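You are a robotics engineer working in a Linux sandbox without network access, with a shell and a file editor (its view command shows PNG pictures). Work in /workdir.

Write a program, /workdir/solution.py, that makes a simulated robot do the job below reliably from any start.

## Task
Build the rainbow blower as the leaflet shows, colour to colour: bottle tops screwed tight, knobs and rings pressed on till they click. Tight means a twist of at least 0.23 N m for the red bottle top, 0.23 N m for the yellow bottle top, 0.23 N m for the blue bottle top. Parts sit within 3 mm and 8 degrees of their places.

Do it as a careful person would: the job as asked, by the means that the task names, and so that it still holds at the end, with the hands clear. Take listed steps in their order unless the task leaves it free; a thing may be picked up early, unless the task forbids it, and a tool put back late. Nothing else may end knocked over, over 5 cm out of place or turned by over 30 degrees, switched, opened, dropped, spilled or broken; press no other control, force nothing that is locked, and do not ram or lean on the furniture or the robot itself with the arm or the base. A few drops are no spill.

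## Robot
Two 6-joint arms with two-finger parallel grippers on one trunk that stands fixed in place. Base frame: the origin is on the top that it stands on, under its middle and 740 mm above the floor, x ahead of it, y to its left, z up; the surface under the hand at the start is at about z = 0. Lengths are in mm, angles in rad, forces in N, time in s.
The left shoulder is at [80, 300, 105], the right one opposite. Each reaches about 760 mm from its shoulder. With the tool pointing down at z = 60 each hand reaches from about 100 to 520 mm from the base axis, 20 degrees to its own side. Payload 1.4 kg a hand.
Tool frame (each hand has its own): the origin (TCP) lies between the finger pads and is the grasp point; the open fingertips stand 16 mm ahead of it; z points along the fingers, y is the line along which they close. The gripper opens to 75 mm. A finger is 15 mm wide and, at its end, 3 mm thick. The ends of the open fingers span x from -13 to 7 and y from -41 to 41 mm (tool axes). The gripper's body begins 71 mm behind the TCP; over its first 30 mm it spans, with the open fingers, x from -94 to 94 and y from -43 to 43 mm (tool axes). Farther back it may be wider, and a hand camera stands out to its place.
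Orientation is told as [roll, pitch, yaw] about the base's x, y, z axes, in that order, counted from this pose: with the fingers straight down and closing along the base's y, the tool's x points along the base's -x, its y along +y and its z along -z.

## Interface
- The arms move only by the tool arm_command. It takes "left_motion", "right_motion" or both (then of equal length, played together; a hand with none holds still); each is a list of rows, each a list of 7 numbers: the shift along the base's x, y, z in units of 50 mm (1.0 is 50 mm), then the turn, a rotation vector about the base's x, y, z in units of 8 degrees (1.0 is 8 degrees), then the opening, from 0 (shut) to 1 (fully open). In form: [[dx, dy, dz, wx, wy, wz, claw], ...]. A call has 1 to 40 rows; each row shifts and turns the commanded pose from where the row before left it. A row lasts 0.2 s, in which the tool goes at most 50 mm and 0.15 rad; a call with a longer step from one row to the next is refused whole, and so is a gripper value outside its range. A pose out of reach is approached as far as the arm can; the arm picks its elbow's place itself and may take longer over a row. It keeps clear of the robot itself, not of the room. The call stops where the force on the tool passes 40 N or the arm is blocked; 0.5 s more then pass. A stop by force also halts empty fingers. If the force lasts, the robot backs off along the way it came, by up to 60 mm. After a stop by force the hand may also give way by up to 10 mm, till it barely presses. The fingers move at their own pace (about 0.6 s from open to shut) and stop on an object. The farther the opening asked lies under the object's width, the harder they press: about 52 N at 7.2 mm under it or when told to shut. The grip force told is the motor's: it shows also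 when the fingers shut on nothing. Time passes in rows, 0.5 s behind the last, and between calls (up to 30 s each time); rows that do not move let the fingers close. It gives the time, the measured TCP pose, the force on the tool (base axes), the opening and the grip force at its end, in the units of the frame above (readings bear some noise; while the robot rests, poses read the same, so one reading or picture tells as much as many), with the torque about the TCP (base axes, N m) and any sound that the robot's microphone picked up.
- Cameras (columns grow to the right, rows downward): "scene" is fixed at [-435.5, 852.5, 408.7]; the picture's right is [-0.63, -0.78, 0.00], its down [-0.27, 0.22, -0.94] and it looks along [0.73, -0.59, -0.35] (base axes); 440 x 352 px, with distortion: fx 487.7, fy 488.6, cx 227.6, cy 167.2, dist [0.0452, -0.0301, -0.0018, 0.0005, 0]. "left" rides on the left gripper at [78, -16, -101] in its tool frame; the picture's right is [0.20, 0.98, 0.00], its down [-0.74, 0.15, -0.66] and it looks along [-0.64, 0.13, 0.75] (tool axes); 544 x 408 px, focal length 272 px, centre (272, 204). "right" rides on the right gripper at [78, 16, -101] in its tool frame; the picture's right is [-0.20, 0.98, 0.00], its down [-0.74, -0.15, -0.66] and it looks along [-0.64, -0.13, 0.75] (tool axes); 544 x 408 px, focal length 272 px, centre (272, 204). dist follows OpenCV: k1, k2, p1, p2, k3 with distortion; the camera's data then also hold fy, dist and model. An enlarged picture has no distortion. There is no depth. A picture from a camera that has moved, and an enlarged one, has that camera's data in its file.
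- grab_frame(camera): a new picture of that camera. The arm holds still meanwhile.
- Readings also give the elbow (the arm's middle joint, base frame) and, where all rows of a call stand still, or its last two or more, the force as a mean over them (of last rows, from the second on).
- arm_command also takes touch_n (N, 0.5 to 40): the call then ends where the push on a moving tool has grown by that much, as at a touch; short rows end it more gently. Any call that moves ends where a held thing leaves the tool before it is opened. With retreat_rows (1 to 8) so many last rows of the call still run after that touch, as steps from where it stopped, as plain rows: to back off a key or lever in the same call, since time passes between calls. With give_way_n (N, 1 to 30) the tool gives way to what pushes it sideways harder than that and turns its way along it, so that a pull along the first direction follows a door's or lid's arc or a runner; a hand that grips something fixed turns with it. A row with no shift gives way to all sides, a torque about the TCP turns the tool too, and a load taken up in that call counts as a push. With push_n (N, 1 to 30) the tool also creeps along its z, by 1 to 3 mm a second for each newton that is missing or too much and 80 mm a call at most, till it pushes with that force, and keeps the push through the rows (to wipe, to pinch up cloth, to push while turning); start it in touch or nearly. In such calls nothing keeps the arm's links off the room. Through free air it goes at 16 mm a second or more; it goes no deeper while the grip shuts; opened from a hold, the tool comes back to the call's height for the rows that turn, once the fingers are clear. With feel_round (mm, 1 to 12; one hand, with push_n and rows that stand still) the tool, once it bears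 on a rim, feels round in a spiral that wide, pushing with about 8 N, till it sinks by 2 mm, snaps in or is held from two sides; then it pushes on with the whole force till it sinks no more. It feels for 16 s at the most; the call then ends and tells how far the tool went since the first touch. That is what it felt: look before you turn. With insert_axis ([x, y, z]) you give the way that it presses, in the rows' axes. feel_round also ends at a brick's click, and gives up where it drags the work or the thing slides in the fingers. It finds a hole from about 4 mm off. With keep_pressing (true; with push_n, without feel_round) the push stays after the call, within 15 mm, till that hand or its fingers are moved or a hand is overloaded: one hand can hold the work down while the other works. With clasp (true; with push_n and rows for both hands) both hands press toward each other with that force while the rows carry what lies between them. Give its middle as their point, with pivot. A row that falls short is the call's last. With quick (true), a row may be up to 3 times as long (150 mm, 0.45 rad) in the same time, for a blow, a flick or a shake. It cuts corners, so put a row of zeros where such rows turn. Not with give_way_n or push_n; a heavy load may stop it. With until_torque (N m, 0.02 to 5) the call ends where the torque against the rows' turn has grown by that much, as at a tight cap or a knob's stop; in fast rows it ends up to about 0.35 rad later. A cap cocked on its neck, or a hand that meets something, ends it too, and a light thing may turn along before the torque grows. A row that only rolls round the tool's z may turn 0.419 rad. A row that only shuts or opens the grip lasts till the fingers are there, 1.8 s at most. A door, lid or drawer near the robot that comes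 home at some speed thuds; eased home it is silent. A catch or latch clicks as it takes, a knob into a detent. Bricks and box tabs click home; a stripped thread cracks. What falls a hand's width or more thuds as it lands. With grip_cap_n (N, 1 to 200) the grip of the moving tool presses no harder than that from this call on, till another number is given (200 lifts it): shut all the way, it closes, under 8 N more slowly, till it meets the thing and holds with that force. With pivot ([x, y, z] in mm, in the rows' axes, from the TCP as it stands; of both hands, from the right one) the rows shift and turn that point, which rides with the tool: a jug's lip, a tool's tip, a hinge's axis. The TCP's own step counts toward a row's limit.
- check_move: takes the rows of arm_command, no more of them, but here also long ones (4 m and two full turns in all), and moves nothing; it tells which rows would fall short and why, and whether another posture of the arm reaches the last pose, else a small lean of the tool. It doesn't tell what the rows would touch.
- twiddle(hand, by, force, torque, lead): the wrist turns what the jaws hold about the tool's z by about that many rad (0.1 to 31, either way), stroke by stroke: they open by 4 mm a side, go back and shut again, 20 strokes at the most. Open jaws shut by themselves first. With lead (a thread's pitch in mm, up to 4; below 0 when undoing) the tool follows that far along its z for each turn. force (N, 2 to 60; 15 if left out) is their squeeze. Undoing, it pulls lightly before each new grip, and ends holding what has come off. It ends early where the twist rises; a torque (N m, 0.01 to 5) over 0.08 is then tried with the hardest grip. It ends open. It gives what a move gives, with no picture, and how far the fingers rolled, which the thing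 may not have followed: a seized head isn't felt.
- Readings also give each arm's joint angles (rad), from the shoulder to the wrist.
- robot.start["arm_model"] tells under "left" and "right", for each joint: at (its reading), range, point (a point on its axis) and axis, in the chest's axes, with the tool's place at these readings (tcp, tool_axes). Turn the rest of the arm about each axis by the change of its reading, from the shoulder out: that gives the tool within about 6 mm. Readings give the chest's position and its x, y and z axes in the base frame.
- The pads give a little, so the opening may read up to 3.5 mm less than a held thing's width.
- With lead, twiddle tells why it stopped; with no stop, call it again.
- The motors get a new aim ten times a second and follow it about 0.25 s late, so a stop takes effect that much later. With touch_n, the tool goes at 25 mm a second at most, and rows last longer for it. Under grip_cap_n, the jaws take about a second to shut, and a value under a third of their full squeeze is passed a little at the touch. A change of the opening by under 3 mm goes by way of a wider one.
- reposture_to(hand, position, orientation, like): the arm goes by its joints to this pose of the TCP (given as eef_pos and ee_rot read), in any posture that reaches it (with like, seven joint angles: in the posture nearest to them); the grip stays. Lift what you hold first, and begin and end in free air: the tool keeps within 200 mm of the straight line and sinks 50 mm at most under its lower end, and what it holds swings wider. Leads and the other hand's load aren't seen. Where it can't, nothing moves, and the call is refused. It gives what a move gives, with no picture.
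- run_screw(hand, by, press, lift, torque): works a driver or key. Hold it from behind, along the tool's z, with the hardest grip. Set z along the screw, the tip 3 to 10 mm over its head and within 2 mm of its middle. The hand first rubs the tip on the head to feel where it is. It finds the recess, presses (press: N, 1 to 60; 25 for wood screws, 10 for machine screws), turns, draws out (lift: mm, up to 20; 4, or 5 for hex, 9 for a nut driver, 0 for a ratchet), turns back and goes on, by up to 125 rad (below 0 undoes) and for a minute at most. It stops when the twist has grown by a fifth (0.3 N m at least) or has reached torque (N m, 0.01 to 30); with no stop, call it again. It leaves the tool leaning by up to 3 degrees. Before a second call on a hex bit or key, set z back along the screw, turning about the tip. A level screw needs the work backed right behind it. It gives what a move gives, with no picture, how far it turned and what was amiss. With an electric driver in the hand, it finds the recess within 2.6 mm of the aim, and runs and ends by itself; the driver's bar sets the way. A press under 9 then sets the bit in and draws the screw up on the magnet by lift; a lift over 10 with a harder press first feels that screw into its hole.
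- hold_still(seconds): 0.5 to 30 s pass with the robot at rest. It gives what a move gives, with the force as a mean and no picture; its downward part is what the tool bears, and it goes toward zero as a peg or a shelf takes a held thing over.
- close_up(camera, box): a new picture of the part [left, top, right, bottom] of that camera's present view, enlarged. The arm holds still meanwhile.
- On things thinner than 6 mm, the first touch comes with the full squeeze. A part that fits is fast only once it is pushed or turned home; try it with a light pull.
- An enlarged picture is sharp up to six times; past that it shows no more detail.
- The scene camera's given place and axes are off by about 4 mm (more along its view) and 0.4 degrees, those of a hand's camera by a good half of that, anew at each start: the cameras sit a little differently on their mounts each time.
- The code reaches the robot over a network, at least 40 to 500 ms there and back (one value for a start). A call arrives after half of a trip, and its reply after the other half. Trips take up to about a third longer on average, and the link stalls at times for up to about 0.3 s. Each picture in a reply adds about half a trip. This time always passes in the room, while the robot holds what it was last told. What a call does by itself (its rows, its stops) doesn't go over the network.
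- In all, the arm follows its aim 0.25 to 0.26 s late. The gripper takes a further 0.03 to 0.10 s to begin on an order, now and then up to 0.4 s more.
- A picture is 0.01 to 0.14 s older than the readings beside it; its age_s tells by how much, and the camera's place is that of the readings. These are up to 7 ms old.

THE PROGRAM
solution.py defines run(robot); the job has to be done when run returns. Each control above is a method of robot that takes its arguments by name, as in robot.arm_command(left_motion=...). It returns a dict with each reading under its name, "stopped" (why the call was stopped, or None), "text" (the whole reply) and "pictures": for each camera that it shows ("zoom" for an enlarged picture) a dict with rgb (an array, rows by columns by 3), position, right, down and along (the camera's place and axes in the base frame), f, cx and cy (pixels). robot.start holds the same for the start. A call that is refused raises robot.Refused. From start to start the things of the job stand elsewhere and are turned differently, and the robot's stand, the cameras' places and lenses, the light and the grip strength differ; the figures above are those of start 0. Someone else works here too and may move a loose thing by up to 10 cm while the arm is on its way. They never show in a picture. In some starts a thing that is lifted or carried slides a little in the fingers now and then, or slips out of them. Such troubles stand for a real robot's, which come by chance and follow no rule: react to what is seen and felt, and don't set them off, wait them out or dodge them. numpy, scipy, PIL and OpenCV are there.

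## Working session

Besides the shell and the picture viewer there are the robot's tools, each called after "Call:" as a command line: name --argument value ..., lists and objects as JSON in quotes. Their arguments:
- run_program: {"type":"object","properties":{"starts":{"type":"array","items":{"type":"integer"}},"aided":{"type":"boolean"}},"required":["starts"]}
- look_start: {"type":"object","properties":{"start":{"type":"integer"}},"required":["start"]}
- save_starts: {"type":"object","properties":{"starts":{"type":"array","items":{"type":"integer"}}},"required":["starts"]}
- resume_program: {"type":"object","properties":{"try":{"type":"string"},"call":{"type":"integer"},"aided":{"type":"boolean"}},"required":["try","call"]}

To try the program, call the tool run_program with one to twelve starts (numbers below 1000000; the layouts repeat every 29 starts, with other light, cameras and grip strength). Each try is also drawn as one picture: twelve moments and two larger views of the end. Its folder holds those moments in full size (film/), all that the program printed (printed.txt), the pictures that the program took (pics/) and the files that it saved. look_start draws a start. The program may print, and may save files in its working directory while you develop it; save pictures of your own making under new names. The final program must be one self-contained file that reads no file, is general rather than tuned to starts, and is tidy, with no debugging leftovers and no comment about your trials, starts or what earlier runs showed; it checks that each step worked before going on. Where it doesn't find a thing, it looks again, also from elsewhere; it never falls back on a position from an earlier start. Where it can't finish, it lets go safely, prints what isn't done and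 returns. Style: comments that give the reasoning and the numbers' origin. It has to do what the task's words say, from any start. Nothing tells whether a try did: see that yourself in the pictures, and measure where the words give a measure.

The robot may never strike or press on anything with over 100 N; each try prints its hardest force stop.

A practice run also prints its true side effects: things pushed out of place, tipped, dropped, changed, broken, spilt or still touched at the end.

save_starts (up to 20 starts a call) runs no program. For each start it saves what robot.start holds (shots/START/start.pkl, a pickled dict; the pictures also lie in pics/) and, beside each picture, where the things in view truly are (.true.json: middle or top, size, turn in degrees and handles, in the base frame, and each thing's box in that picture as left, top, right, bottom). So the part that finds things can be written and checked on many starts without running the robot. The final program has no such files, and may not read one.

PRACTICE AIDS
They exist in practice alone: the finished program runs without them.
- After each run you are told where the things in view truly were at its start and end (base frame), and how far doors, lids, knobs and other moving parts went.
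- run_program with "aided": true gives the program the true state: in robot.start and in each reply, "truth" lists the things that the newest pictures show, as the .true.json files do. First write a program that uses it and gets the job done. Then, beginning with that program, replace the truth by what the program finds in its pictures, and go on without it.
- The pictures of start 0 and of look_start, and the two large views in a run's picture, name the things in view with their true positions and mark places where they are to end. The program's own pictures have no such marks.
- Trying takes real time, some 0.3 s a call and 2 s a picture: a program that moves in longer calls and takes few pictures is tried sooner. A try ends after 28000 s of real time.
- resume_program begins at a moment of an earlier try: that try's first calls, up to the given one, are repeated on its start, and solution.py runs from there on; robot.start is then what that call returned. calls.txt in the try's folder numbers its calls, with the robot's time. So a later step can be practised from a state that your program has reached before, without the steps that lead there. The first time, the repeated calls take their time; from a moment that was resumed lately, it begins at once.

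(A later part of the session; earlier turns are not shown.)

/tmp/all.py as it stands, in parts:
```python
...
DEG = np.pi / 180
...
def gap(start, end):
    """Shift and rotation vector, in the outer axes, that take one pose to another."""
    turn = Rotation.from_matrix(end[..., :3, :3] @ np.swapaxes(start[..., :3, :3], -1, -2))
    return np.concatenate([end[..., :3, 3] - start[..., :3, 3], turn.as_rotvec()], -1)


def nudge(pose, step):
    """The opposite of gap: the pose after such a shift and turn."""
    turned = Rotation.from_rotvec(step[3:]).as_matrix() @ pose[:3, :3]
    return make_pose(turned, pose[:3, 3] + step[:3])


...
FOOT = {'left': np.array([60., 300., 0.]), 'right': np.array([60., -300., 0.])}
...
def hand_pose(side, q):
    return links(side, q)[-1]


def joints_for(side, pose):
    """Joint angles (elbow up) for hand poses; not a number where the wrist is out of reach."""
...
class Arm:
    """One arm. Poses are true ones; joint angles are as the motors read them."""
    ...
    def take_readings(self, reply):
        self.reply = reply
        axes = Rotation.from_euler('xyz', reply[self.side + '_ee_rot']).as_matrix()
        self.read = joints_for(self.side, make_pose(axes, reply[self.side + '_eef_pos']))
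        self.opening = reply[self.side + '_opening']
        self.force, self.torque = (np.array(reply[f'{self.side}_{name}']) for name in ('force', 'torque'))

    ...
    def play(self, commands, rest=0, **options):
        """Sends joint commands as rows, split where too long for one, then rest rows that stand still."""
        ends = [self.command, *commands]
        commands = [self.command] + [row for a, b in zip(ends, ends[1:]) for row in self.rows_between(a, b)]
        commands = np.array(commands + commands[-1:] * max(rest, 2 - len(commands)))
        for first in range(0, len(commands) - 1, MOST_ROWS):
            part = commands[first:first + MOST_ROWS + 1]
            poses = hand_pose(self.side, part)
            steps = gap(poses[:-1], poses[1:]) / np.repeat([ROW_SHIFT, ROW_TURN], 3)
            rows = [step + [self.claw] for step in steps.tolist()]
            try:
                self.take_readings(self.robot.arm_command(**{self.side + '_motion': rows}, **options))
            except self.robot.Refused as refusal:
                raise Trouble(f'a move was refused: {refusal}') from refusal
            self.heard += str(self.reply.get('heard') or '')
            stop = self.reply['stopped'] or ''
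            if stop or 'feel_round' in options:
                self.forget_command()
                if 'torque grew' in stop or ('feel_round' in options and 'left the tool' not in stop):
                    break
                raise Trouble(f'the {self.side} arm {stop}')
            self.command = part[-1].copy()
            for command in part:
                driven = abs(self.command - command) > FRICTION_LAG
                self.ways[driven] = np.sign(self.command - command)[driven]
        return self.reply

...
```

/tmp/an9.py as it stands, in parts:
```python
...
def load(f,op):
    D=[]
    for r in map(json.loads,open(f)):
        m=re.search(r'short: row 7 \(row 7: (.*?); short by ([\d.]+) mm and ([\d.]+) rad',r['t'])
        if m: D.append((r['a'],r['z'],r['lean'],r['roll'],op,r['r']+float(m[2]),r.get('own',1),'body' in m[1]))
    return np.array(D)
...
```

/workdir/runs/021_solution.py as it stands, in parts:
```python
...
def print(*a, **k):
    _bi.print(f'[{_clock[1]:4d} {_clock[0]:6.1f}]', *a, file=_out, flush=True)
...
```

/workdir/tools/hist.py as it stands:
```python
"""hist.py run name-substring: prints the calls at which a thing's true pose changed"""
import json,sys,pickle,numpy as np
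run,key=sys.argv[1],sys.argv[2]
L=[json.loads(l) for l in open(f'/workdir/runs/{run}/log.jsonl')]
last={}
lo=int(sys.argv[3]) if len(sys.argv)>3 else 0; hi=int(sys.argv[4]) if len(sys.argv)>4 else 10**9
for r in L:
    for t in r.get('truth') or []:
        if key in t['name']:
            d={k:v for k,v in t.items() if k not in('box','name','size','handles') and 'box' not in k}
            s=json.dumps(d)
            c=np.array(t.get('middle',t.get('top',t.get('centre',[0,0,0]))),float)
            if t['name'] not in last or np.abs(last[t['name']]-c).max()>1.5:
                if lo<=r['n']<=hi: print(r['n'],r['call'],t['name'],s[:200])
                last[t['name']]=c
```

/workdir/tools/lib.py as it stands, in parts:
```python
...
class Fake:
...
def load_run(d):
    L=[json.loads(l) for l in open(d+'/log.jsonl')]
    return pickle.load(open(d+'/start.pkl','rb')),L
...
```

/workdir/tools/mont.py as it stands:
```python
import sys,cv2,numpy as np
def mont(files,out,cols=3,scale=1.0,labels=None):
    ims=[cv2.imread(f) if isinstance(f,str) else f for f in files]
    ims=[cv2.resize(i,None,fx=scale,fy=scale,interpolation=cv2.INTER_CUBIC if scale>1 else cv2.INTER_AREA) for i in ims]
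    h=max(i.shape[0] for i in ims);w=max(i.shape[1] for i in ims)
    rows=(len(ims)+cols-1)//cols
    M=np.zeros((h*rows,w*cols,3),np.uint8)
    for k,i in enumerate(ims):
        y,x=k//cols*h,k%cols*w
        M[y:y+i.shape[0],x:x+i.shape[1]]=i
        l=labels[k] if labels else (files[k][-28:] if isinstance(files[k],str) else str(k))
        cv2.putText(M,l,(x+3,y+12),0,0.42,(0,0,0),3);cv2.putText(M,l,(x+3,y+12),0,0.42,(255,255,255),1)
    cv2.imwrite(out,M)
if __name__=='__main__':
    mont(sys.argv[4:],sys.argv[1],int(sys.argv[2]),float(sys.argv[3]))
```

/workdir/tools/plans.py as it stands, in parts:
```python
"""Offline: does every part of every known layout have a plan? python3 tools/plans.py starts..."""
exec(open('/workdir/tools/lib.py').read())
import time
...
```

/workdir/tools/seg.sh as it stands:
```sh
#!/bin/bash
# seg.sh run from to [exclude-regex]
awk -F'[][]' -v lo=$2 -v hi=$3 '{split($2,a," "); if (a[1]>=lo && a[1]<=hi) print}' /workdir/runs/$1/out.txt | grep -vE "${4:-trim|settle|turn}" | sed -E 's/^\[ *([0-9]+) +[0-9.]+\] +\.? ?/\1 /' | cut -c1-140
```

```bash
cd /workdir && tools/seg.sh 021_start8 725 765 'settle'; echo; tools/seg.sh 021_start16 615 660 'settle'; echo; tools/seg.sh 021_start5 618 645 'settle'
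```

```text
728 sight blue terry pad 0.94 107 [2.55, -0.68, 0.28, -0.11, -0.07, -0.0]
729 trim [0.31, 0.37]
731 sight blue terry pad 0.93 106 [0.65, -0.02, -0.73, -0.07, -0.19, -0.0]
732 trim [0.57, 0.23]
733 gripped 51.1 [0.39, 0.47, -0.38]
737 sight blue terry pad 0.95 72 [0.63, 1.76, 1.13, 0.23, -0.01, -0.0]
737 box 0.83 531 [1.01, 1.72, 0.98, -0.03, 0.02, 0.28]
737 off [4.67, -0.45, 103.12] 0.41
738 trim [-0.62, -0.74]
740 sight blue terry pad 0.95 71 [0.09, 0.05, -0.06, 0.01, -0.1, -0.0]
740 box 0.83 530 [0.33, -0.56, 0.81, -0.15, 0.01, -0.05]
740 off [-1.06, 0.51, 94.28] 0.52
741 trim [0.28, -0.89]
742 trim [0.97, 1.09]
743 trim [0.81, 0.46]
744 lower [-0.75, 1.1, 87.31] [0.1, -0.5, 0.3] 
745 lower [-1.71, 1.92, 85.58] [1.2, 1.2, 3.6] 
746 lower [-1.83, 1.95, 85.22] [2.3, 2.1, 5.9] 
747 felt [-0.7, 1.34, 80.24] [-6.0, -8.8, 9.9]  
747 lower [-1.0, 1.36, 0.31] [-6.0, -8.8, 9.9] 
751 box 0.81 453 [-0.47, 0.61, 0.94, -0.05, 0.03, 0.15]
752 sight blue terry pad 0.93 99 [1.03, 0.38, 4.01, 2.5, -5.03, 0.0]
752 confirm [-0.25, 0.97, 2.98] 5.67
752 TROUBLE blue pad: the blue terry pad sits 3 mm and 6 degrees off
752 choose 5.39 left 22 [323.21, -50.49, 117.01] None
756 sight blue terry pad 0.88 92 [0.09, 0.36, -0.14, 0.35, -0.7, 0.0]
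759 trim [-0.01, 0.11]
761 sight blue terry pad 0.25 27 [-0.47, -1.73, -1.35, -0.04, -0.16, -0.0]
761 sight blue terry pad 0.16 18 [-0.25, -0.67, -0.28, 0.12, -0.13, 0.0]
761 sight blue terry pad 0.16 18 [-0.25, -0.67, -0.28, 0.12, -0.13, 0.0]
762 TROUBLE blue pad: the blue terry pad is not where it was
762 peek right 178.21 [0.7, -0.24, 1.86, 1.17, 0.0, 0.61]
765 box 0.8 235 [0.35, -1.5, 1.11, -0.21, -0.45, 0.17]
765 peek left 98.75 [-0.7, -0.24, 1.86, 1.17, 0.0, 0.0]

620 trim [-1.1, 0.44]
621 gripped 50.5 [-2.73, 0.17, -5.33]
625 sight red terry pad 0.23 17 [2.86, 3.4, 3.25, 0.86, 0.08, -0.04]
625 sight red terry pad 0.33 26 [1.97, 1.71, 2.61, 8.47, -6.6, -0.02]
625 sight red terry pad 0.14 12 [-1.26, -0.75, 2.25, -9.29, 8.77, 0.01]
625 sight red terry pad 0.0 0 [-2.34, -0.93, -3.17, -0.18, -0.16, 0.01]
625 sight red terry pad 0.99 72 [3.68, 4.62, 2.4, 1.15, -1.08, -0.01]
625 box 0.8 245 [-0.81, 0.95, 0.54, -0.03, 0.34, 0.2]
625 off [-2.42, 1.34, 87.47] 1.42
626 trim [0.47, 0.61]
628 sight red terry pad 1.0 75 [0.09, 0.08, -0.11, 0.02, -0.08, 0.0]
628 box 0.84 246 [0.45, -0.61, 0.91, -0.06, 0.33, -0.18]
628 off [-0.04, -1.1, 92.63] 0.12
629 trim [-0.23, -0.51]
629 lower [-0.5, 0.24, 91.15] [0.7, 1.7, 1.0] 
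630 lower [-0.88, 0.42, 88.45] [0.7, 2.3, 0.9] 
631 lower [-0.27, 1.16, 85.62] [0.9, 1.8, 1.9] 
632 lower [0.05, 0.83, 84.31] [0.1, 1.9, 4.5] 
633 lower [0.0, 0.66, 83.57] [0.8, 1.3, 4.1] 
634 lower [0.44, 0.11, 81.89] [0.1, 0.6, 7.4] 
634 lower [0.34, 0.77, 1.72] [0.1, 0.6, 7.4] 
638 box 0.77 192 [0.18, -0.33, 0.32, -0.04, 0.36, 0.07]
639 sight red terry pad 0.98 110 [0.61, 0.26, 3.29, 4.05, -3.79, 0.01]
639 confirm [-0.17, -0.12, 3.02] 5.83
639 TROUBLE red pad: the red terry pad sits 3 mm and 6 degrees off
639 choose 5.44 left 22 [298.29, -68.37, 116.29] None
643 sight red terry pad 0.98 104 [0.31, 2.03, 0.39, 0.13, -0.46, -0.02]
647 trim [0.19, -0.86]
649 sight red terry pad 0.26 28 [0.74, -1.31, -0.26, 0.1, -0.17, 0.0]
649 sight red terry pad 0.33 35 [0.66, -1.17, -0.85, 0.07, -0.28, -0.0]
649 sight red terry pad 0.33 35 [0.66, -1.17, -0.85, 0.07, -0.28, -0.0]
650 TROUBLE red pad: the red terry pad is not where it was
650 peek right 108.71 [1.05, -0.24, 1.86, 1.17, 0.0, -0.0]
653 box 0.89 395 [-1.58, 1.51, 1.27, 0.02, 0.39, 0.11]
654 anyhow red terry pad [(1.92, 50, 18), (1.87, 52, 18), (1.84, 55, 19), (1.83, 41, 15), (1.77, 40, 15)] [[-0.77, 0.04, 0.64], [491.99, 7.9
654 choose 10.6 left 30 [491.99, 7.91, 17.72] None
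658 sight red terry pad 0.0 0 [0.0, 0.0, 0.0, 0.0, 0.0, 0.0]
658 sight red terry pad 0.0 0 [-22.0, 16.0, 0.0, 0.0, 0.0, 0.0]
658 sight red terry pad 0.0 0 [0.0, 0.0, 0.0, 0.0, 0.0, 0.0]
659 TROUBLE red pad: the red terry pad is not where it was
659 peek left 129.07 [-0.7, 0.22, 1.41, 1.17, -0.0, -0.61]

619 sight red terry pad 0.91 103 [-0.03, 0.66, 1.0, -0.37, -0.14, -0.0]
620 trim [0.11, -0.03]
621 gripped 51.1 [0.05, 0.08, -0.26]
625 sight red terry pad 0.99 76 [0.75, 1.67, 0.44, 0.39, 0.23, -0.0]
625 box 0.82 192 [1.02, 0.58, -0.06, 0.2, 0.39, 0.29]
625 off [0.27, -2.38, 103.94] 0.45
626 trim [-2.81, 0.03]
627 trim [1.2, 0.24]
629 sight red terry pad 0.99 76 [0.17, 0.21, -0.3, 0.07, -0.13, -0.0]
629 box 0.85 234 [-0.45, -0.24, 0.56, 0.1, 0.42, -0.19]
629 off [0.1, -0.92, 91.79] 0.66
630 trim [-0.04, -1.09]
631 trim [1.11, 0.71]
632 trim [0.27, 0.06]
632 lower [0.11, -0.26, 89.69] [-2.5, -1.8, -1.8] 
633 lower [-1.75, 0.69, 88.43] [1.6, 0.5, 0.4] 
634 lower [-1.64, 0.5, 86.18] [2.0, 1.8, 3.4] 
635 lower [-1.41, 1.14, 85.96] [3.4, 2.3, 4.7] 
636 felt [-1.79, 2.57, 81.79] [-3.4, 0.9, 11.7]  
636 lower [-1.72, 3.42, 1.39] [-3.4, 0.9, 11.7] 
640 box 0.85 203 [2.27, -1.38, 0.01, -0.11, 0.28, 0.09]
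641 sight red terry pad 0.17 17 [1.49, -0.81, 1.03, 0.36, 1.44, 0.01]
641 sight red terry pad 0.07 7 [0.74, -0.07, 4.47, 0.29, 0.94, 0.0]
641 sight red terry pad 0.1 10 [0.4, 0.27, 8.75, -0.68, 1.19, 0.0]
642 TROUBLE red pad: the red terry pad is not seen in its place
642 peek left 103.74 [-0.7, 0.22, 1.41, 1.17, -0.0, -0.61]
645 box 0.85 378 [-1.63, 2.13, 0.88, 0.22, -0.23, -0.44]
645 peek right 43.9 [0.7, -0.02, 1.67, 1.14, -0.0, 1.22]
```

```bash
cd /workdir && tools/seg.sh 021_start21 596 722 'settle|trim' | awk '!/sight/ || c++<1 {print} !/sight/{c=0}'; python3 tools/hist.py 021_start21 'terry' 590 730 | cut -c1-150
```

```text
598 sight red terry pad 0.98 111 [-0.07, -0.92, 0.64, -0.9, -0.14, 0.0]
610 gripped 0.1 [-1.48, -0.4, -3.33]
612 TROUBLE red pad: the fingers closed to 0 mm, not on the red terry pad
612 peek right 109.04 [0.7, -0.24, 1.86, 1.17, 0.0, -0.61]
615 box 0.8 141 [-0.37, 0.2, 0.97, 0.09, 0.11, -0.05]
616 anyhow red terry pad [(2.02, 1, 0), (2.02, 1, 0), (2.02, 1, 0), (2.02, 1, 0), (2.02, 1, 0)] [[-0.01, -0.0, 1.0], [350.78, -169.7, 0.29]]
616 choose 5.73 right 30 [350.78, -169.7, 0.29] None
619 sight red terry pad 0.97 109 [2.45, -1.31, 0.29, 0.19, 0.01, 0.0]
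623 choose 5.68 right 30 [353.86, -170.56, 0.29] None
626 sight red terry pad 0.96 109 [-0.84, -0.04, 0.42, 0.24, -0.51, -0.0]
631 gripped 51.3 [0.64, -0.65, 0.94]
635 sight red terry pad 1.0 71 [-0.4, 2.24, 2.17, 0.97, -0.03, 0.0]
635 box 0.85 176 [-0.86, 0.21, 0.4, -0.28, 0.2, 0.14]
635 off [1.78, 1.05, 108.18] 1.15
638 sight red terry pad 0.99 72 [-0.0, -0.01, -0.02, -0.03, 0.06, 0.0]
638 box 0.87 227 [0.39, 1.09, 0.14, 0.2, 0.12, 0.29]
638 off [-0.28, 1.14, 93.0] 0.47
642 lower [0.1, 0.52, 91.15] [1.3, 4.8, 1.0] 
643 lower [1.17, -0.22, 85.45] [1.3, 3.5, 1.3] 
644 lower [0.25, 0.32, 84.57] [-1.1, -1.4, 0.0] 
645 lower [0.16, 0.42, 84.47] [0.9, 2.7, 3.3] 
646 lower [-0.11, 0.19, 84.07] [-0.3, -0.3, 1.8] 
647 lower [-0.46, 0.06, 84.04] [1.2, 1.4, 5.1] 
648 felt [-0.49, 1.75, 81.94] [-2.3, -2.3, 13.7]  
648 lower [-0.03, 1.82, 1.46] [-2.3, -2.3, 13.7] 
652 box 0.9 239 [1.84, -0.65, 0.36, 0.21, 0.15, -0.4]
653 sight red terry pad 0.98 98 [0.43, -0.39, -0.02, 1.57, 0.03, -0.0]
653 confirm [0.03, 0.14, -0.8] 1.36
653 STEP pad yellow
653 choose 4.9 right 15 [319.84, -276.76, -0.06] None
656 sight yellow terry pad 0.07 7 [18.23, -19.11, 0.58, 0.08, 0.0, -0.0]
657 TROUBLE yellow pad: the yellow terry pad is not where it was
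657 peek right 128.36 [0.35, -0.24, 1.86, 1.17, 0.0, -1.83]
659 box 0.0 0 [0.0, 0.0, 0.0, 0.0, 0.0, 0.0]
660 anyhow yellow terry pad [(2.0, 0, 0), (2.0, 0, 0), (2.0, 0, 0), (1.99, 0, 0), (1.99, 0, 0)] [[0.0, 0.0, 1.0], [321.18, -273.45, 0.12]]
660 choose 5.18 right 15 [321.18, -273.45, 0.12] None
663 sight yellow terry pad 0.96 111 [1.6, -2.03, 0.74, 0.32, -0.18, 0.0]
668 gripped 51.2 [-0.42, 0.73, -0.74]
672 sight yellow terry pad 0.97 60 [-0.17, 1.07, 1.0, 0.57, -0.53, -0.0]
672 box 0.06 27 [5.49, 0.67, 1.17, 0.2, -0.08, 2.17]
673 peek right 20.46 [1.4, 0.48, 1.04, 1.27, -0.0, -1.22]
675 box 0.83 283 [-0.99, -1.4, 0.45, 0.44, -0.04, 0.81]
675 TROUBLE yellow pad: the air box was not where it had been
679 sight yellow terry pad 1.0 77 [-0.16, -0.6, 0.41, -0.37, 0.18, 0.0]
680 lower [-0.0, -0.43, 5.89] [0.0, 0.5, 1.4] 
681 lower [0.66, -0.13, 1.68] [-0.1, 0.2, 0.5] 
682 lower [1.0, 0.17, 0.17] [-0.7, -0.1, 4.4] 
683 lower [1.14, 0.19, -0.25] [-0.7, -0.5, 6.4] 
686 choose 5.21 right 15 [241.22, -171.71, 0.0] None
689 sight yellow terry pad 0.94 110 [-0.04, -0.38, 0.91, 0.19, -0.08, -0.0]
694 gripped 51.0 [1.07, -1.05, 0.11]
698 sight yellow terry pad 0.99 68 [-0.29, 0.56, 0.61, 0.08, -0.06, -0.0]
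698 box 0.73 340 [-0.53, -2.13, 0.54, 0.06, 0.09, -0.04]
698 off [-4.95, 3.06, 110.52] 0.55
703 sight yellow terry pad 0.98 55 [0.12, -1.35, -3.05, -0.24, 0.15, 0.0]
703 box 0.77 385 [1.22, 0.35, 0.78, 0.21, -0.06, 0.03]
703 off [2.33, -1.37, 91.43] 0.7
705 lower [0.07, -0.17, 87.4] [0.0, -0.2, -0.4] 
706 lower [-0.83, 1.38, 84.14] [-1.0, -1.3, -1.8] 
707 lower [-1.42, 1.06, 83.38] [1.3, 2.9, 3.6] 
708 lower [-1.62, 1.0, 83.1] [1.6, 3.8, 4.3] 
708 lower [-1.23, 0.8, 2.88] [1.6, 3.8, 4.3] 
712 box 0.74 342 [1.05, -1.2, 0.33, 0.11, -0.04, -0.19]
713 sight yellow terry pad 0.93 103 [0.78, 1.46, 4.26, 7.52, -3.51, 0.02]
713 confirm [-1.45, 1.21, 3.93] 8.18
713 TROUBLE yellow pad: the yellow terry pad sits 4 mm and 8 degrees off
713 choose 5.19 left 22 [236.75, 75.88, 117.26] None
717 sight yellow terry pad 0.95 100 [-0.84, 1.63, 0.05, -0.01, -0.55, -0.07]
721 TROUBLE yellow pad: the yellow terry pad is not where it was
722 STEP pad yellow
722 peek left 126.31 [-1.05, -0.02, 1.67, 1.14, 0.0, -1.83]
591 arm_command blue terry pad {"centre": [245.0, -10.0, 119.0], "yaw": -97.0, "tilt": 0, "foot_top_z": [113.0, 126.0]}
610 arm_command red terry pad {"centre": [350.0, -171.0, 7.0], "yaw": -12.0, "tilt": 0, "foot_top_z": [0.0, 13.0]}
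632 arm_command red terry pad {"centre": [350.0, -171.0, 31.0], "yaw": -12.0, "tilt": 0, "foot_top_z": [25.0, 38.0]}
633 arm_command red terry pad {"centre": [179.0, 167.0, 146.0], "yaw": 46.0, "tilt": 1, "foot_top_z": [139.0, 154.0]}
636 arm_command red terry pad {"centre": [178.0, 169.0, 132.0], "yaw": 46.0, "tilt": 2, "foot_top_z": [124.0, 140.0]}
639 arm_command red terry pad {"centre": [178.0, 168.0, 125.0], "yaw": 46.0, "tilt": 2, "foot_top_z": [117.0, 133.0]}
640 arm_command red terry pad {"centre": [177.0, 166.0, 135.0], "yaw": 46.0, "tilt": 2, "foot_top_z": [127.0, 142.0]}
641 arm_command red terry pad {"centre": [177.0, 170.0, 133.0], "yaw": 47.0, "tilt": 1, "foot_top_z": [126.0, 140.0]}
642 arm_command red terry pad {"centre": [176.0, 169.0, 129.0], "yaw": 46.0, "tilt": 1, "foot_top_z": [122.0, 137.0]}
643 arm_command red terry pad {"centre": [176.0, 167.0, 124.0], "yaw": 46.0, "tilt": 2, "foot_top_z": [116.0, 131.0]}
648 arm_command red terry pad {"centre": [177.0, 168.0, 122.0], "yaw": 46.0, "tilt": 2, "foot_top_z": [115.0, 129.0]}
650 arm_command red terry pad {"centre": [177.0, 168.0, 119.0], "yaw": 47.0, "tilt": 0, "foot_top_z": [113.0, 126.0]}
654 arm_command red terry pad {"centre": [213.0, 167.0, 119.0], "yaw": 90.0, "tilt": 0, "foot_top_z": [113.0, 126.0]}
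654 arm_command yellow terry pad {"centre": [322.0, -286.0, 19.0], "yaw": 71.0, "tilt": 40, "foot_top_z": [-9.0, 46.0]}
654 arm_command blue terry pad {"centre": [255.0, -18.0, 119.0], "yaw": -108.0, "tilt": 0, "foot_top_z": [113.0, 126.0]}
656 close_up yellow terry pad {"centre": [319.0, -284.0, 19.0], "yaw": 69.0, "tilt": 42, "foot_top_z": [-7.0, 44.0]}
657 arm_command yellow terry pad {"centre": [320.0, -274.0, 7.0], "yaw": 71.0, "tilt": 0, "foot_top_z": [0.0, 13.0]}
669 arm_command yellow terry pad {"centre": [320.0, -274.0, 31.0], "yaw": 71.0, "tilt": 0, "foot_top_z": [24.0, 37.0]}
670 arm_command yellow terry pad {"centre": [215.0, 78.0, 151.0], "yaw": 100.0, "tilt": 0, "foot_top_z": [144.0, 157.0]}
673 arm_command yellow terry pad {"centre": [219.0, 88.0, 184.0], "yaw": 100.0, "tilt": 1, "foot_top_z": [177.0, 191.0]}
674 arm_command yellow terry pad {"centre": [114.0, 144.0, 145.0], "yaw": 37.0, "tilt": 14, "foot_top_z": [132.0, 158.0]}
676 arm_command yellow terry pad {"centre": [114.0, 146.0, 146.0], "yaw": 37.0, "tilt": 14, "foot_top_z": [133.0, 159.0]}
677 arm_command yellow terry pad {"centre": [237.0, -174.0, 35.0], "yaw": 94.0, "tilt": 1, "foot_top_z": [28.0, 43.0]}
680 arm_command yellow terry pad {"centre": [237.0, -174.0, 13.0], "yaw": 94.0, "tilt": 1, "foot_top_z": [5.0, 20.0]}
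681 arm_command yellow terry pad {"centre": [238.0, -174.0, 8.0], "yaw": 94.0, "tilt": 1, "foot_top_z": [1.0, 16.0]}
695 arm_command yellow terry pad {"centre": [239.0, -172.0, 32.0], "yaw": 94.0, "tilt": 0, "foot_top_z": [26.0, 39.0]}
696 arm_command yellow terry pad {"centre": [237.0, 81.0, 150.0], "yaw": 92.0, "tilt": 0, "foot_top_z": [143.0, 156.0]}
699 arm_command yellow terry pad {"centre": [233.0, 73.0, 128.0], "yaw": 92.0, "tilt": 2, "foot_top_z": [120.0, 135.0]}
700 arm_command yellow terry pad {"centre": [235.0, 75.0, 143.0], "yaw": 92.0, "tilt": 0, "foot_top_z": [136.0, 150.0]}
701 arm_command yellow terry pad {"centre": [234.0, 74.0, 134.0], "yaw": 92.0, "tilt": 1, "foot_top_z": [126.0, 141.0]}
703 close_up yellow terry pad {"centre": [233.0, 73.0, 130.0], "yaw": 92.0, "tilt": 1, "foot_top_z": [123.0, 138.0]}
704 arm_command yellow terry pad {"centre": [235.0, 76.0, 129.0], "yaw": 92.0, "tilt": 1, "foot_top_z": [123.0, 136.0]}
706 arm_command yellow terry pad {"centre": [236.0, 77.0, 126.0], "yaw": 92.0, "tilt": 0, "foot_top_z": [119.0, 133.0]}
710 arm_command yellow terry pad {"centre": [235.0, 77.0, 123.0], "yaw": 92.0, "tilt": 9, "foot_top_z": [111.0, 135.0]}
```

```bash
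cd /workdir && cat > tools/calls.py <<'E'
"""calls.py run from to: readings and rows of each arm_command"""
import json,sys,numpy as np
L=[json.loads(l) for l in open(f'/workdir/runs/{sys.argv[1]}/log.jsonl')]
for r in L[int(sys.argv[2])-1:int(sys.argv[3])]:
    if r['call']!='arm_command': print(r['n'],r['call']);continue
    s='left' if 'left_motion' in r['args'] else 'right';m=np.array(r['args'][s+'_motion'])
    print(r['n'],s[0],len(m),'d',np.round(m.sum(0)[:6]*[50,50,50,8,8,8]).astype(int).tolist(),'c%.0f'%(m[-1,6]*75),'->',r[s+'_eef_pos'],np.round(np.degrees(r[s+'_ee_rot'])).astype(int).tolist(),'F',np.round(r[s+'_force']).astype(int).tolist(),'op',r[s+'_opening'],
      (np.round(r[s+'_joint angles'],2).tolist() if len(sys.argv)>4 else ''),(r['stopped'] or '')[:70],r.get(s+' hand out of reach, approached as far as the arm can','')[:70])
E
python3 tools/calls.py 021_start21 593 612 j; python3 tools/calls.py 021_start21 649 658 j;  tools/seg.sh 021_start21 593 611 'XXX'
```

```text
593 grab_frame
594 close_up
595 r 10 d [0, -303, -10, -13, 14, -59] c64 -> [238.7, -299.4, 166.2] [0, 0, 1] F [2, 1, 2] op 64.3 [0.0, -0.18, 0.0, 1.82, 1.5, 1.57, -0.01]  
596 l 20 d [96, -474, -96, -13, -18, -87] c70 -> [331.5, -167.8, 66.7] [0, -34, -84] F [1, 0, 1] op 70.0 [1.0, 0.75, 0.0, 1.08, 0.77, 1.33, -0.39]  
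597 grab_frame
598 close_up
599 l 4 d [-2, -7, -29, 0, 1, 0] c70 -> [331.9, -176.0, 42.8] [0, -34, -83] F [2, -3, 1] op 70.0 [1.0, 0.78, 0.0, 1.12, 0.69, 1.32, -0.38]  
600 grab_frame
601 close_up
602 l 2 d [-1, 0, -3, -1, -1, 0] c70 -> [330.1, -174.3, 29.2] [-1, -34, -83] F [1, -2, 0] op 70.0 [1.0, 0.78, 0.0, 1.18, 0.63, 1.32, -0.38]  
603 l 3 d [3, -2, 16, 0, -1, 0] c70 -> [330.4, -176.6, 38.3] [0, -34, -83] F [0, -1, -1] op 70.0 [1.01, 0.78, 0.0, 1.14, 0.66, 1.33, -0.38]  
604 l 2 d [1, 3, -6, 0, 0, 0] c70 -> [331.6, -175.8, 36.5] [0, -35, -83] F [2, -3, 0] op 70.0 [1.0, 0.78, 0.0, 1.16, 0.65, 1.32, -0.38]  
605 l 2 d [-2, -1, -3, 0, 0, 0] c70 -> [329.4, -174.9, 31.6] [0, -35, -83] F [3, -5, 0] op 70.0 [1.01, 0.77, 0.0, 1.19, 0.62, 1.32, -0.38]  
606 l 2 d [4, -1, 13, 0, 0, 0] c70 -> [331.6, -174.7, 39.0] [0, -35, -83] F [0, -1, -1] op 70.0 [1.0, 0.77, 0.0, 1.16, 0.65, 1.32, -0.38]  
607 l 2 d [-4, -1, -14, 1, 0, 0] c70 -> [331.1, -178.6, 38.1] [0, -35, -84] F [1, -2, 0] op 70.0 [1.01, 0.77, 0.0, 1.17, 0.63, 1.32, -0.38]  
608 l 2 d [0, 5, -2, 1, 0, 0] c70 -> [329.5, -173.3, 35.0] [0, -34, -83] F [-2, 2, 0] op 70.0 [1.01, 0.77, 0.0, 1.17, 0.65, 1.33, -0.38]  
609 l 2 d [2, -3, 2, -1, -1, 0] c70 -> [331.1, -175.2, 36.8] [1, -35, -84] F [-2, 2, 0] op 70.0 [1.01, 0.77, 0.0, 1.17, 0.64, 1.33, -0.38]  
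610 l 2 d [0, 0, 0, 0, 0, 0] c0 -> [331.7, -178.4, 41.1] [1, -35, -84] F [0, 0, 0] op 0.1 [1.01, 0.77, 0.0, 1.16, 0.64, 1.33, -0.38]  
611 l 2 d [0, 0, 0, 0, 0, 0] c70 -> [332.8, -177.7, 40.4] [1, -35, -84] F [0, 1, 1] op 69.3 [1.01, 0.77, 0.0, 1.16, 0.64, 1.33, -0.38]  
612 l 3 d [1, -1, 59, -1, 0, 0] c70 -> [333.2, -175.7, 87.2] [1, -35, -84] F [-3, 4, -3] op 69.3 [1.01, 0.76, 0.0, 0.99, 0.83, 1.33, -0.38]  
649 r 6 d [0, 0, 11, 0, 0, 0] c0 -> [164.6, 174.7, 151.9] [1, -37, 89] F [-4, -7, 5] op 51.3 [1.32, 0.42, 0.0, 1.3, 0.79, 1.42, -0.19]  
650 r 2 d [0, 0, 0, 0, 0, 0] c64 -> [164.7, 178.0, 132.0] [2, -35, 89] F [0, 0, 2] op 64.1 [1.32, 0.46, 0.0, 1.3, 0.78, 1.41, -0.19]  
651 r 2 d [0, -2, 32, 0, 0, 0] c64 -> [165.0, 176.3, 159.3] [2, -35, 89] F [-4, -6, -3] op 64.1 [1.32, 0.47, 0.0, 1.18, 0.9, 1.41, -0.19]  
652 grab_frame
653 close_up
654 r 17 d [151, -445, -132, -13, 13, -87] c70 -> [330.2, -268.0, 33.2] [5, -19, 0] F [1, 0, 2] op 70.0 [0.07, -0.07, 0.0, 2.26, 0.62, 1.51, 0.06]  
655 grab_frame
656 close_up
657 r 3 d [2, -2, 53, 0, 0, 0] c70 -> [317.4, -271.0, 73.6] [4, -15, 0] F [0, 0, -1] op 70.0 [0.06, -0.12, 0.0, 2.13, 0.86, 1.51, 0.06]  
658 r 13 d [-7, 112, 102, 30, 9, -81] c70 -> [311.7, -160.2, 176.0] [19, 8, -84] F [-1, 0, -3] op 70.0 [0.32, -0.3, 0.0, 1.96, 1.14, 1.51, 1.82]  
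593 box 0.73 486 [0.71, -0.64, 1.12, 0.26, -0.2, -0.11]
594 sight blue terry pad 0.9 98 [-0.85, -1.25, 0.24, -0.17, -0.15, -0.0]
594 confirm [0.52, -0.7, -0.58] 0.44
594 STEP pad red
594 choose 5.62 left 30 [337.57, -169.57, -0.03] None
598 sight red terry pad 0.98 111 [-0.07, -0.92, 0.64, -0.9, -0.14, 0.0]
599 settle [-0.28, 1.68, -0.24]
599 trim [-0.28, 1.68]
601 sight red terry pad 0.97 111 [-0.47, -1.52, 0.23, -1.28, -0.21, 0.0]
602 settle [0.92, -1.43, 3.94]
604 settle [-0.58, 0.18, -3.31]
605 settle [1.47, -0.76, 1.59]
607 settle [-0.21, 3.16, -4.81]
607 trim [-0.21, 3.16]
608 trim [1.44, -2.55]
609 trim [-0.23, -0.47]
610 gripped 0.1 [-1.48, -0.4, -3.33]
```

```bash
cd /workdir && python3 tools/mont.py view/a.png 4 0.75 runs/021_start8/p075{1,2}.png runs/021_start8/p076{0,1}.png runs/021_start16/p063{8,9}.png runs/021_start16/p064{8,9}.png runs/021_start5/p064{0,1}.png runs/021_start21/p071{2,3}.png runs/021_start21/p06{55,56}.png runs/021_start21/p067{1,2}.png
```

```text
(no output)
```

View /workdir/view/a.png

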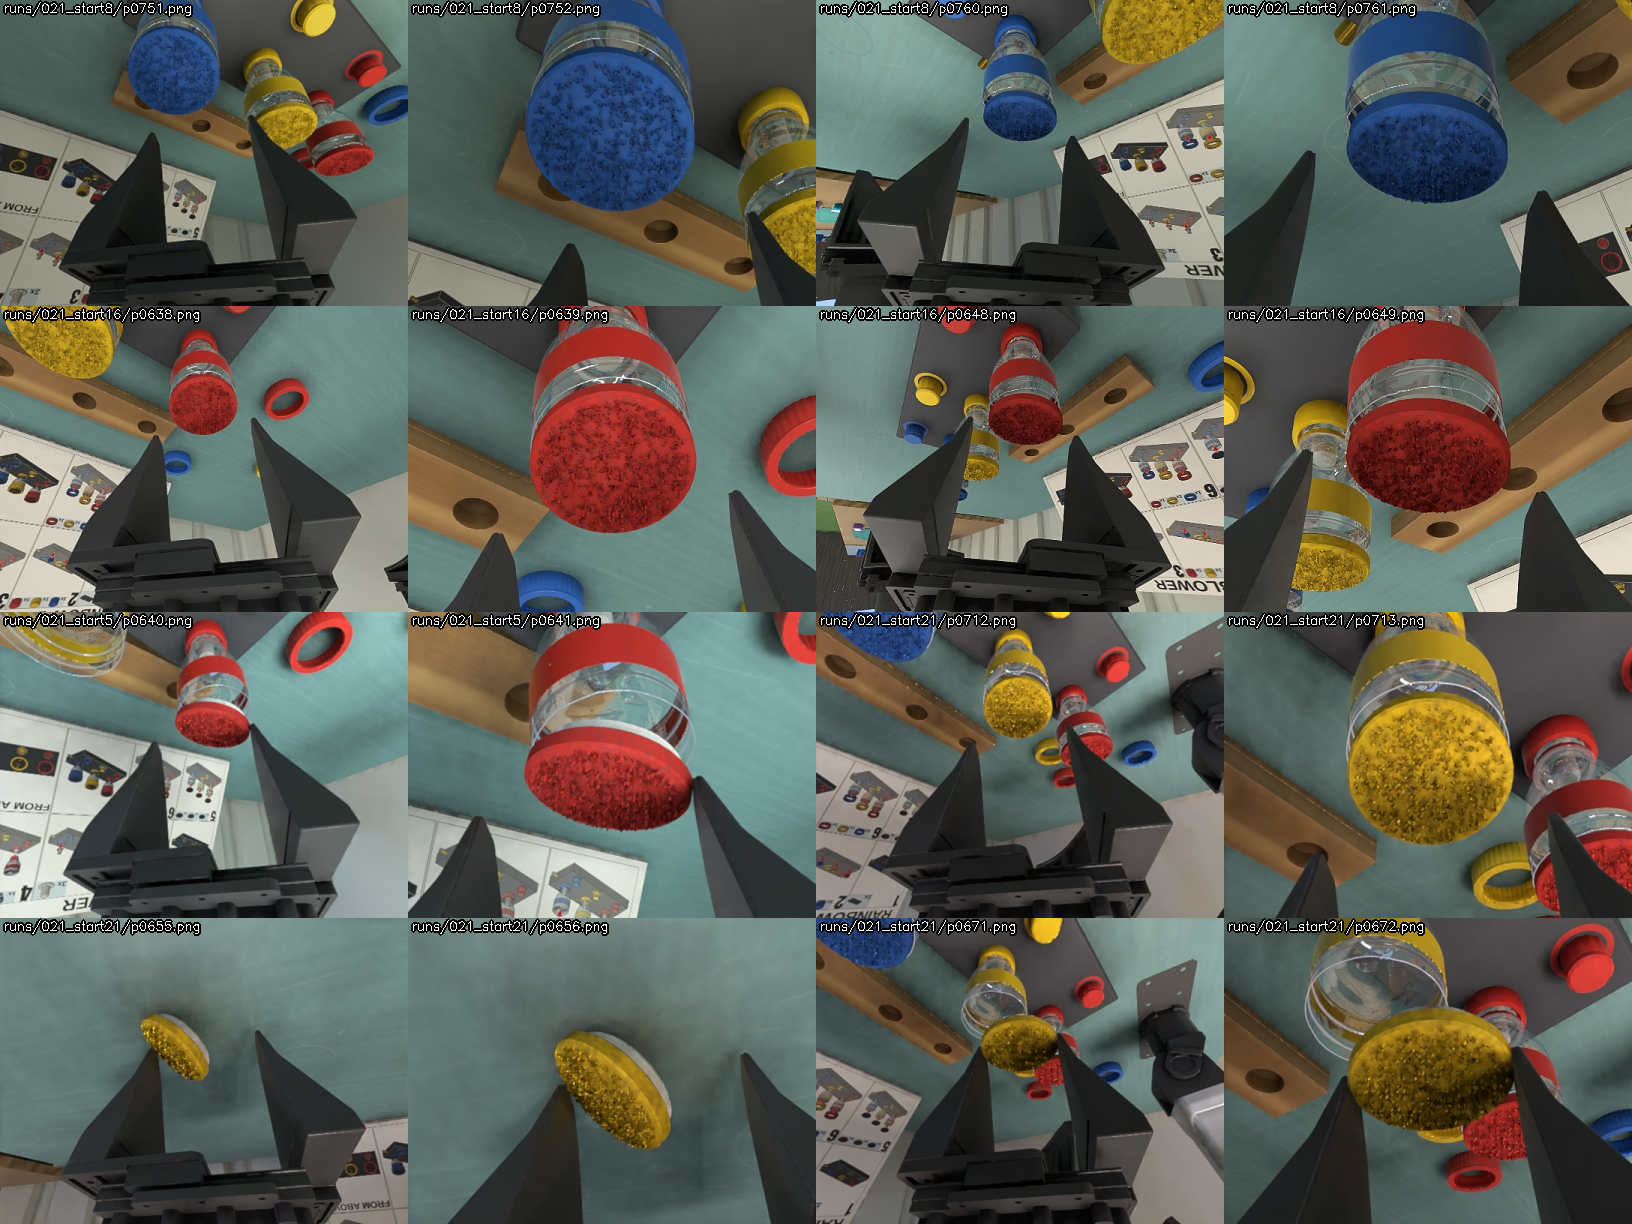

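```bash
cd /workdir && cat > /tmp/stiff.py <<'E'
exec(open('/workdir/tools/lib.py').read())
rows=[]
for d in sorted(glob.glob('/workdir/runs/02[01]_start*')):
    s,L=load_run(d);A={k:Arm(Fake(s),k) for k in FOOT}
    C={k:hand_pose(k,A[k].read) for k in FOOT};ok={k:True for k in FOOT}
    for r in L:
        if r['call']!='arm_command': continue
        for side in FOOT:
            m=r['args'].get(side+'_motion')
            if m is None or not ok[side]: continue
            if r['stopped'] or 'feel_round' in r['args'] or r.get(side+' hand out of reach, approached as far as the arm can'): ok[side]=False;continue
            for row in m: C[side]=nudge(C[side],np.array(row[:6])*np.repeat([50,8*DEG],3))
            a=A[side];a.take_readings(r)
            q=joints_for(side,C[side])
            J=gap(hand_pose(side,a.read),hand_pose(side,a.read+np.eye(6)*1e-4))/1e-4
            tau=J@np.r_[a.force/1000,a.torque]
            still=sum(1 for row in m[::-1][:3] if not any(row[:6]))
            rows.append((int(d[14:17])*100+int(d.split('start')[1]),side=='left',still,*(q-a.read),*tau,*a.read))
rows=np.array(rows,float);np.save('/tmp/stiff.npy',rows)
print(len(rows))
for still in (0,1,2,3):
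  R=rows[rows[:,2]==still]
  print('still',still,len(R))
  for j in range(6):
    e,t=R[:,3+j],R[:,9+j]
    M=np.c_[t,np.ones(len(t))];c=np.linalg.lstsq(M,e,rcond=None)[0]
    print('  ',j,'compl %.4f rad/Nm off %.4f  sd e %.4f resid %.4f'%(c[0],c[1],e.std(),(e-M@c).std()))
E
python3 /tmp/stiff.py
```

```text
5006
still 0 349
   0 compl -0.0013 rad/Nm off -0.0016  sd e 0.0050 resid 0.0050
   1 compl 0.0015 rad/Nm off -0.0020  sd e 0.0168 resid 0.0168
   2 compl -0.0000 rad/Nm off -0.0069  sd e 0.0547 resid 0.0547
   3 compl -0.0003 rad/Nm off 0.0025  sd e 0.0444 resid 0.0444
   4 compl -0.0044 rad/Nm off 0.0014  sd e 0.0052 resid 0.0051
   5 compl -0.0191 rad/Nm off 0.0014  sd e 0.0064 resid 0.0062
still 1 2574
   0 compl -0.0057 rad/Nm off -0.0015  sd e 0.0055 resid 0.0054
   1 compl 0.0052 rad/Nm off 0.0021  sd e 0.0111 resid 0.0109
   2 compl -0.0059 rad/Nm off 0.0001  sd e 0.0117 resid 0.0106
   3 compl 0.0007 rad/Nm off -0.0017  sd e 0.0081 resid 0.0081
   4 compl 0.0011 rad/Nm off 0.0012  sd e 0.0056 resid 0.0056
   5 compl -0.0105 rad/Nm off 0.0023  sd e 0.0077 resid 0.0076
still 2 1640
   0 compl -0.0056 rad/Nm off -0.0025  sd e 0.0054 resid 0.0052
   1 compl -0.0105 rad/Nm off 0.0025  sd e 0.0166 resid 0.0112
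   2 compl -0.0038 rad/Nm off 0.0169  sd e 0.0558 resid 0.0557
   3 compl -0.0126 rad/Nm off -0.0224  sd e 0.0545 resid 0.0542
   4 compl -0.0328 rad/Nm off 0.0023  sd e 0.0091 resid 0.0080
   5 compl -0.0778 rad/Nm off 0.0006  sd e 0.0120 resid 0.0082
still 3 443
   0 compl -0.0071 rad/Nm off -0.0037  sd e 0.0063 resid 0.0060
   1 compl -0.0111 rad/Nm off 0.0055  sd e 0.0177 resid 0.0129
   2 compl -0.0103 rad/Nm off 0.0045  sd e 0.0150 resid 0.0092
   3 compl 0.0034 rad/Nm off -0.0248  sd e 0.0154 resid 0.0153
   4 compl -0.0344 rad/Nm off 0.0032  sd e 0.0113 resid 0.0098
   5 compl -0.0988 rad/Nm off 0.0014  sd e 0.0209 resid 0.0113
```

```bash
cd /workdir && cat > /tmp/stiff2.py <<'E'
R=__import__('numpy').load('/tmp/stiff.npy')
import numpy as np
np.set_printoptions(precision=1,suppress=True,linewidth=200)
for run in np.unique(R[:,0]):
  for side in (0,1):
    S=R[(R[:,0]==run)&(R[:,1]==side)]
    e=S[:,3:9]*1000
    print(int(run),side,len(S),'med',np.median(e,0),'mad',1.48*np.median(abs(e-np.median(e,0)),0),'max',abs(e).max(0).round())
E
python3 /tmp/stiff2.py
```

```text
2000 0 15 med [ 0.7 -6.   2.4  0.2 -1.1  2.6] mad [ 2.1  7.6 12.6  6.9  6.   7.6] max [18. 19. 21. 20.  9. 14.]
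2000 1 28 med [ 0.3  6.1  2.7 -2.7 -1.6 -2.6] mad [ 4.3 12.9  8.7  6.4  4.6  6.8] max [13. 20. 25. 36. 13. 15.]
2001 0 195 med [ 0.4  7.7  8.5 -8.4  2.   0. ] mad [ 4.2 10.   9.4 10.   5.5  6.7] max [10. 54. 65. 63. 26. 70.]
2001 1 105 med [-2.4 10.2  9.  -8.9  1.9 -2.8] mad [ 3.  22.  11.4 14.9  6.6  9.3] max [ 9. 53. 51. 48. 29. 49.]
2003 0 73 med [ 2.6  5.   5.4 -5.2  0.7  0.3] mad [ 3.3 15.   9.5  9.1  3.9  4.6] max [11. 46. 47. 71. 10. 14.]
2003 1 10 med [ 2.5 -2.3 -3.7 -0.7 -1.1 -6.2] mad [ 2.6 12.3  5.8  4.6  2.7  5.5] max [ 7. 16. 17. 13.  3. 14.]
2004 0 295 med [-0.3  6.6  4.2 -3.7  6.1 -3.9] mad [ 4.3 21.5 18.1 14.4  7.5  9.7] max [20. 55. 58. 45. 34. 71.]
2004 1 27 med [-1.9 11.1  0.9 -1.8 -0.1  1.7] mad [ 1.3  9.5 13.5  6.6  2.4  3.8] max [ 7. 21. 28. 34.  5. 10.]
2006 0 82 med [-0.1  4.8  3.  -3.5  2.1 -0.2] mad [ 2.7 10.7  8.7  8.1  6.6  4. ] max [12. 20. 27. 22. 17. 15.]
2006 1 258 med [ 0.   9.5  8.1 -8.   2.6 -3.5] mad [ 3.8 17.2 13.6 12.   7.2  7.2] max [ 13.  61.  66. 114.  47.  66.]
2008 0 25 med [-1.4 10.6  1.6 -2.7 -0.9  1.9] mad [ 4.3 16.2 12.   5.5  4.7  7.3] max [ 7. 24. 27. 36.  9.  9.]
2008 1 61 med [-1.9  4.6 -0.5  2.6 -2.4 -2.8] mad [ 2.4 10.6  7.9  5.5  3.5  4.8] max [15. 27. 31. 22. 14. 24.]
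2011 0 26 med [ 0.1 10.7  4.   0.2  2.1  2.7] mad [ 1.5 13.9  7.3  8.1  3.4  5.4] max [ 7. 30. 29. 13.  8.  8.]
2011 1 146 med [-0.8  7.8  8.2 -4.1 -0.6 -2.4] mad [ 3.5 13.9 10.7  9.1  5.4  7.4] max [11. 45. 48. 49. 15. 46.]
2012 0 68 med [ 1.4  5.1  3.9 -3.1  2.2  0.4] mad [ 2.7 11.9  5.7  6.3  5.1  6.6] max [12. 38. 67. 41. 11. 12.]
2012 1 148 med [-0.7 -1.2  8.9 -8.  -0.9 -2.2] mad [ 3.3 13.9 11.   9.5  5.4  5.7] max [18. 44. 62. 30. 40. 68.]
2013 0 179 med [-2.  11.4  4.4 -4.   1.7 -0.2] mad [ 5.2 16.1 12.2  8.5  7.5  7.8] max [11. 77. 38. 34. 38. 62.]
2013 1 217 med [-3.5 10.6  4.  -4.2  0.8 -1.4] mad [ 2.8 12.4 12.2 11.6  5.6  6.7] max [14. 52. 45. 46. 31. 53.]
2015 0 68 med [  3.5   4.   84.9 -86.8  -9.7  -2.7] mad [  3.4  11.1 153.3 137.5   2.    3.4] max [ 17. 228. 996. 791.  14.  16.]
2015 1 63 med [ 0.9  8.5  4.  -4.  -3.  -0.7] mad [ 4.  11.9 10.2  7.7  6.2  6. ] max [11. 22. 42. 29. 14. 18.]
2019 0 269 med [-5.4  4.3  8.5 -9.7  2.1  2.9] mad [ 4.4 12.3 12.3 12.8  6.3  7.3] max [19. 58. 51. 44. 18. 56.]
2019 1 211 med [ 2.  12.8  5.8 -7.   2.8 -8. ] mad [ 4.6 24.8 14.4 14.7  8.4 12.4] max [11. 67. 37. 44. 40. 63.]
2021 0 58 med [-1.9  7.7  3.5 -4.   0.8  4. ] mad [ 2.8 11.7 13.7  8.1  5.7  4.5] max [ 8. 38. 35. 51. 10. 12.]
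2021 1 13 med [ 0.5 -7.1  4.9 -0.7 -0.6  1.4] mad [ 3.8  3.5  4.7  2.4  2.7 10.2] max [10. 12. 13.  7.  4. 11.]
2102 0 10 med [ 1.8 -1.5 -0.4 -0.5 -0.2  0.7] mad [ 4.4 10.2  9.   4.7  3.9  8.5] max [ 8. 17. 17. 11.  4. 11.]
2102 1 28 med [-1.1  3.5  3.8 -2.1 -0.9 -1.1] mad [ 3.  10.9  6.4  8.6  2.7  3.5] max [ 7. 24. 30. 25.  9. 11.]
2103 0 29 med [ 0.8  2.7  2.3 -0.9 -2.5 -1.4] mad [ 3.5 11.3  7.7  6.6  4.6  4.1] max [10. 15. 24. 29. 10. 16.]
2103 1 35 med [-4.6  7.2  0.9 -5.3  1.   9.3] mad [ 2.5 12.5  8.4  9.7  3.5  4.1] max [10. 22. 20. 30.  9. 15.]
2104 0 27 med [-0.5  5.1  0.6  2.2  1.2  0.8] mad [ 4.1 11.4 16.4  6.2  4.8  5.2] max [10. 22. 34. 25.  7. 14.]
2104 1 94 med [-7.5  4.8 10.2 -4.9  7.1  6.9] mad [ 3.1 10.3  8.3  7.8  4.9  3.2] max [18. 23. 32. 31. 20. 26.]
2105 0 58 med [-3.9  9.4 -0.4  1.1  1.9  4.2] mad [ 2.2  6.3 11.8  7.5  4.7  3.8] max [17. 24. 33. 29. 12. 16.]
2105 1 147 med [-4.6  0.1  4.1 -2.9  3.6  9.6] mad [ 4.8 11.3 11.3  7.6  5.2  7.3] max [25. 34. 45. 38. 16. 36.]
2106 0 55 med [ 1.3  2.7  8.3 -4.   1.1  0. ] mad [ 2.1 11.3  7.   7.3  4.   2.4] max [ 7. 23. 27. 28. 10. 12.]
2106 1 38 med [-0.6 -3.   5.2 -4.2 -0.2 -0.9] mad [ 2.1 10.3  7.1  6.5  4.   4.6] max [ 8. 17. 20. 18. 14. 11.]
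2107 0 218 med [-1.1 13.1  1.5 -6.   1.9 -0.4] mad [ 3.9  8.9  9.1 10.7  4.6  7.6] max [13. 53. 38. 46. 17. 63.]
2107 1 10 med [ 0.4 -6.8  0.7  1.2 -0.1 -4.8] mad [2.3 5.6 9.4 3.5 2.6 4.9] max [ 4. 13. 17.  8.  4.  8.]
2108 0 46 med [-2.2  9.1  2.9 -2.8  2.   0.7] mad [ 3.1  6.3 10.   7.4  5.3  3. ] max [ 8. 20. 28. 37. 14. 10.]
2108 1 258 med [-2.1  8.7  4.7 -3.6  0.8  3.2] mad [ 4.7 12.  11.3  9.6  7.9  7.3] max [16. 54. 44. 49. 35. 50.]
2109 0 390 med [-8.3 16.7  1.7 -6.2  0.3  5.5] mad [ 6.3 17.2 18.2 16.4  7.3 11. ] max [27. 86. 84. 56. 51. 54.]
2109 1 85 med [ 0.4  5.7  1.4 -3.8 -0.8 -2.6] mad [ 2.2 12.9 10.6  8.1  5.4  5.9] max [12. 59. 32. 36. 33. 50.]
2110 0 53 med [ 0.2  5.9  3.2 -1.5  0.  -0.8] mad [ 2.6 13.6  8.   8.4  4.4  4. ] max [ 10.  35.  39. 194.  10.  11.]
2110 1 174 med [-1.4  0.2  6.3 -5.9 -1.   4.7] mad [ 4.5 12.2 10.6  6.8  5.3  5.8] max [14. 44. 52. 40. 38. 44.]
2114 0 27 med [ 0.8  5.4  2.1  0.2 -2.4 -3.1] mad [ 4.3 12.7 10.3  5.3  5.3  4.5] max [ 9. 18. 21. 23.  9. 12.]
2114 1 43 med [  3.1 -10.9  18.  -16.5  -2.1   0.7] mad [ 3.2 13.3 14.6 17.5  4.5  5.4] max [10. 34. 54. 45. 15. 15.]
2116 0 26 med [ 2.6  3.4  5.  -3.1 -3.1 -4.1] mad [5.3 9.8 6.4 5.1 6.1 7.6] max [18. 17. 26. 32. 12. 21.]
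2116 1 76 med [ 2.9  2.1  1.3 -2.1 -3.5 -1.9] mad [ 3.7 11.4 10.   8.4  4.3  5.5] max [ 8. 35. 45. 28. 14. 18.]
2121 0 59 med [-1.6  5.   6.  -6.3  2.1  2. ] mad [3.7 8.2 9.7 9.8 4.  5.7] max [20. 18. 30. 43.  8. 16.]
2121 1 380 med [-8.8  6.8 10.  -6.3  6.8  8.2] mad [ 6.  14.6 17.3 18.2  7.5  9.1] max [26. 58. 85. 49. 27. 53.]
```

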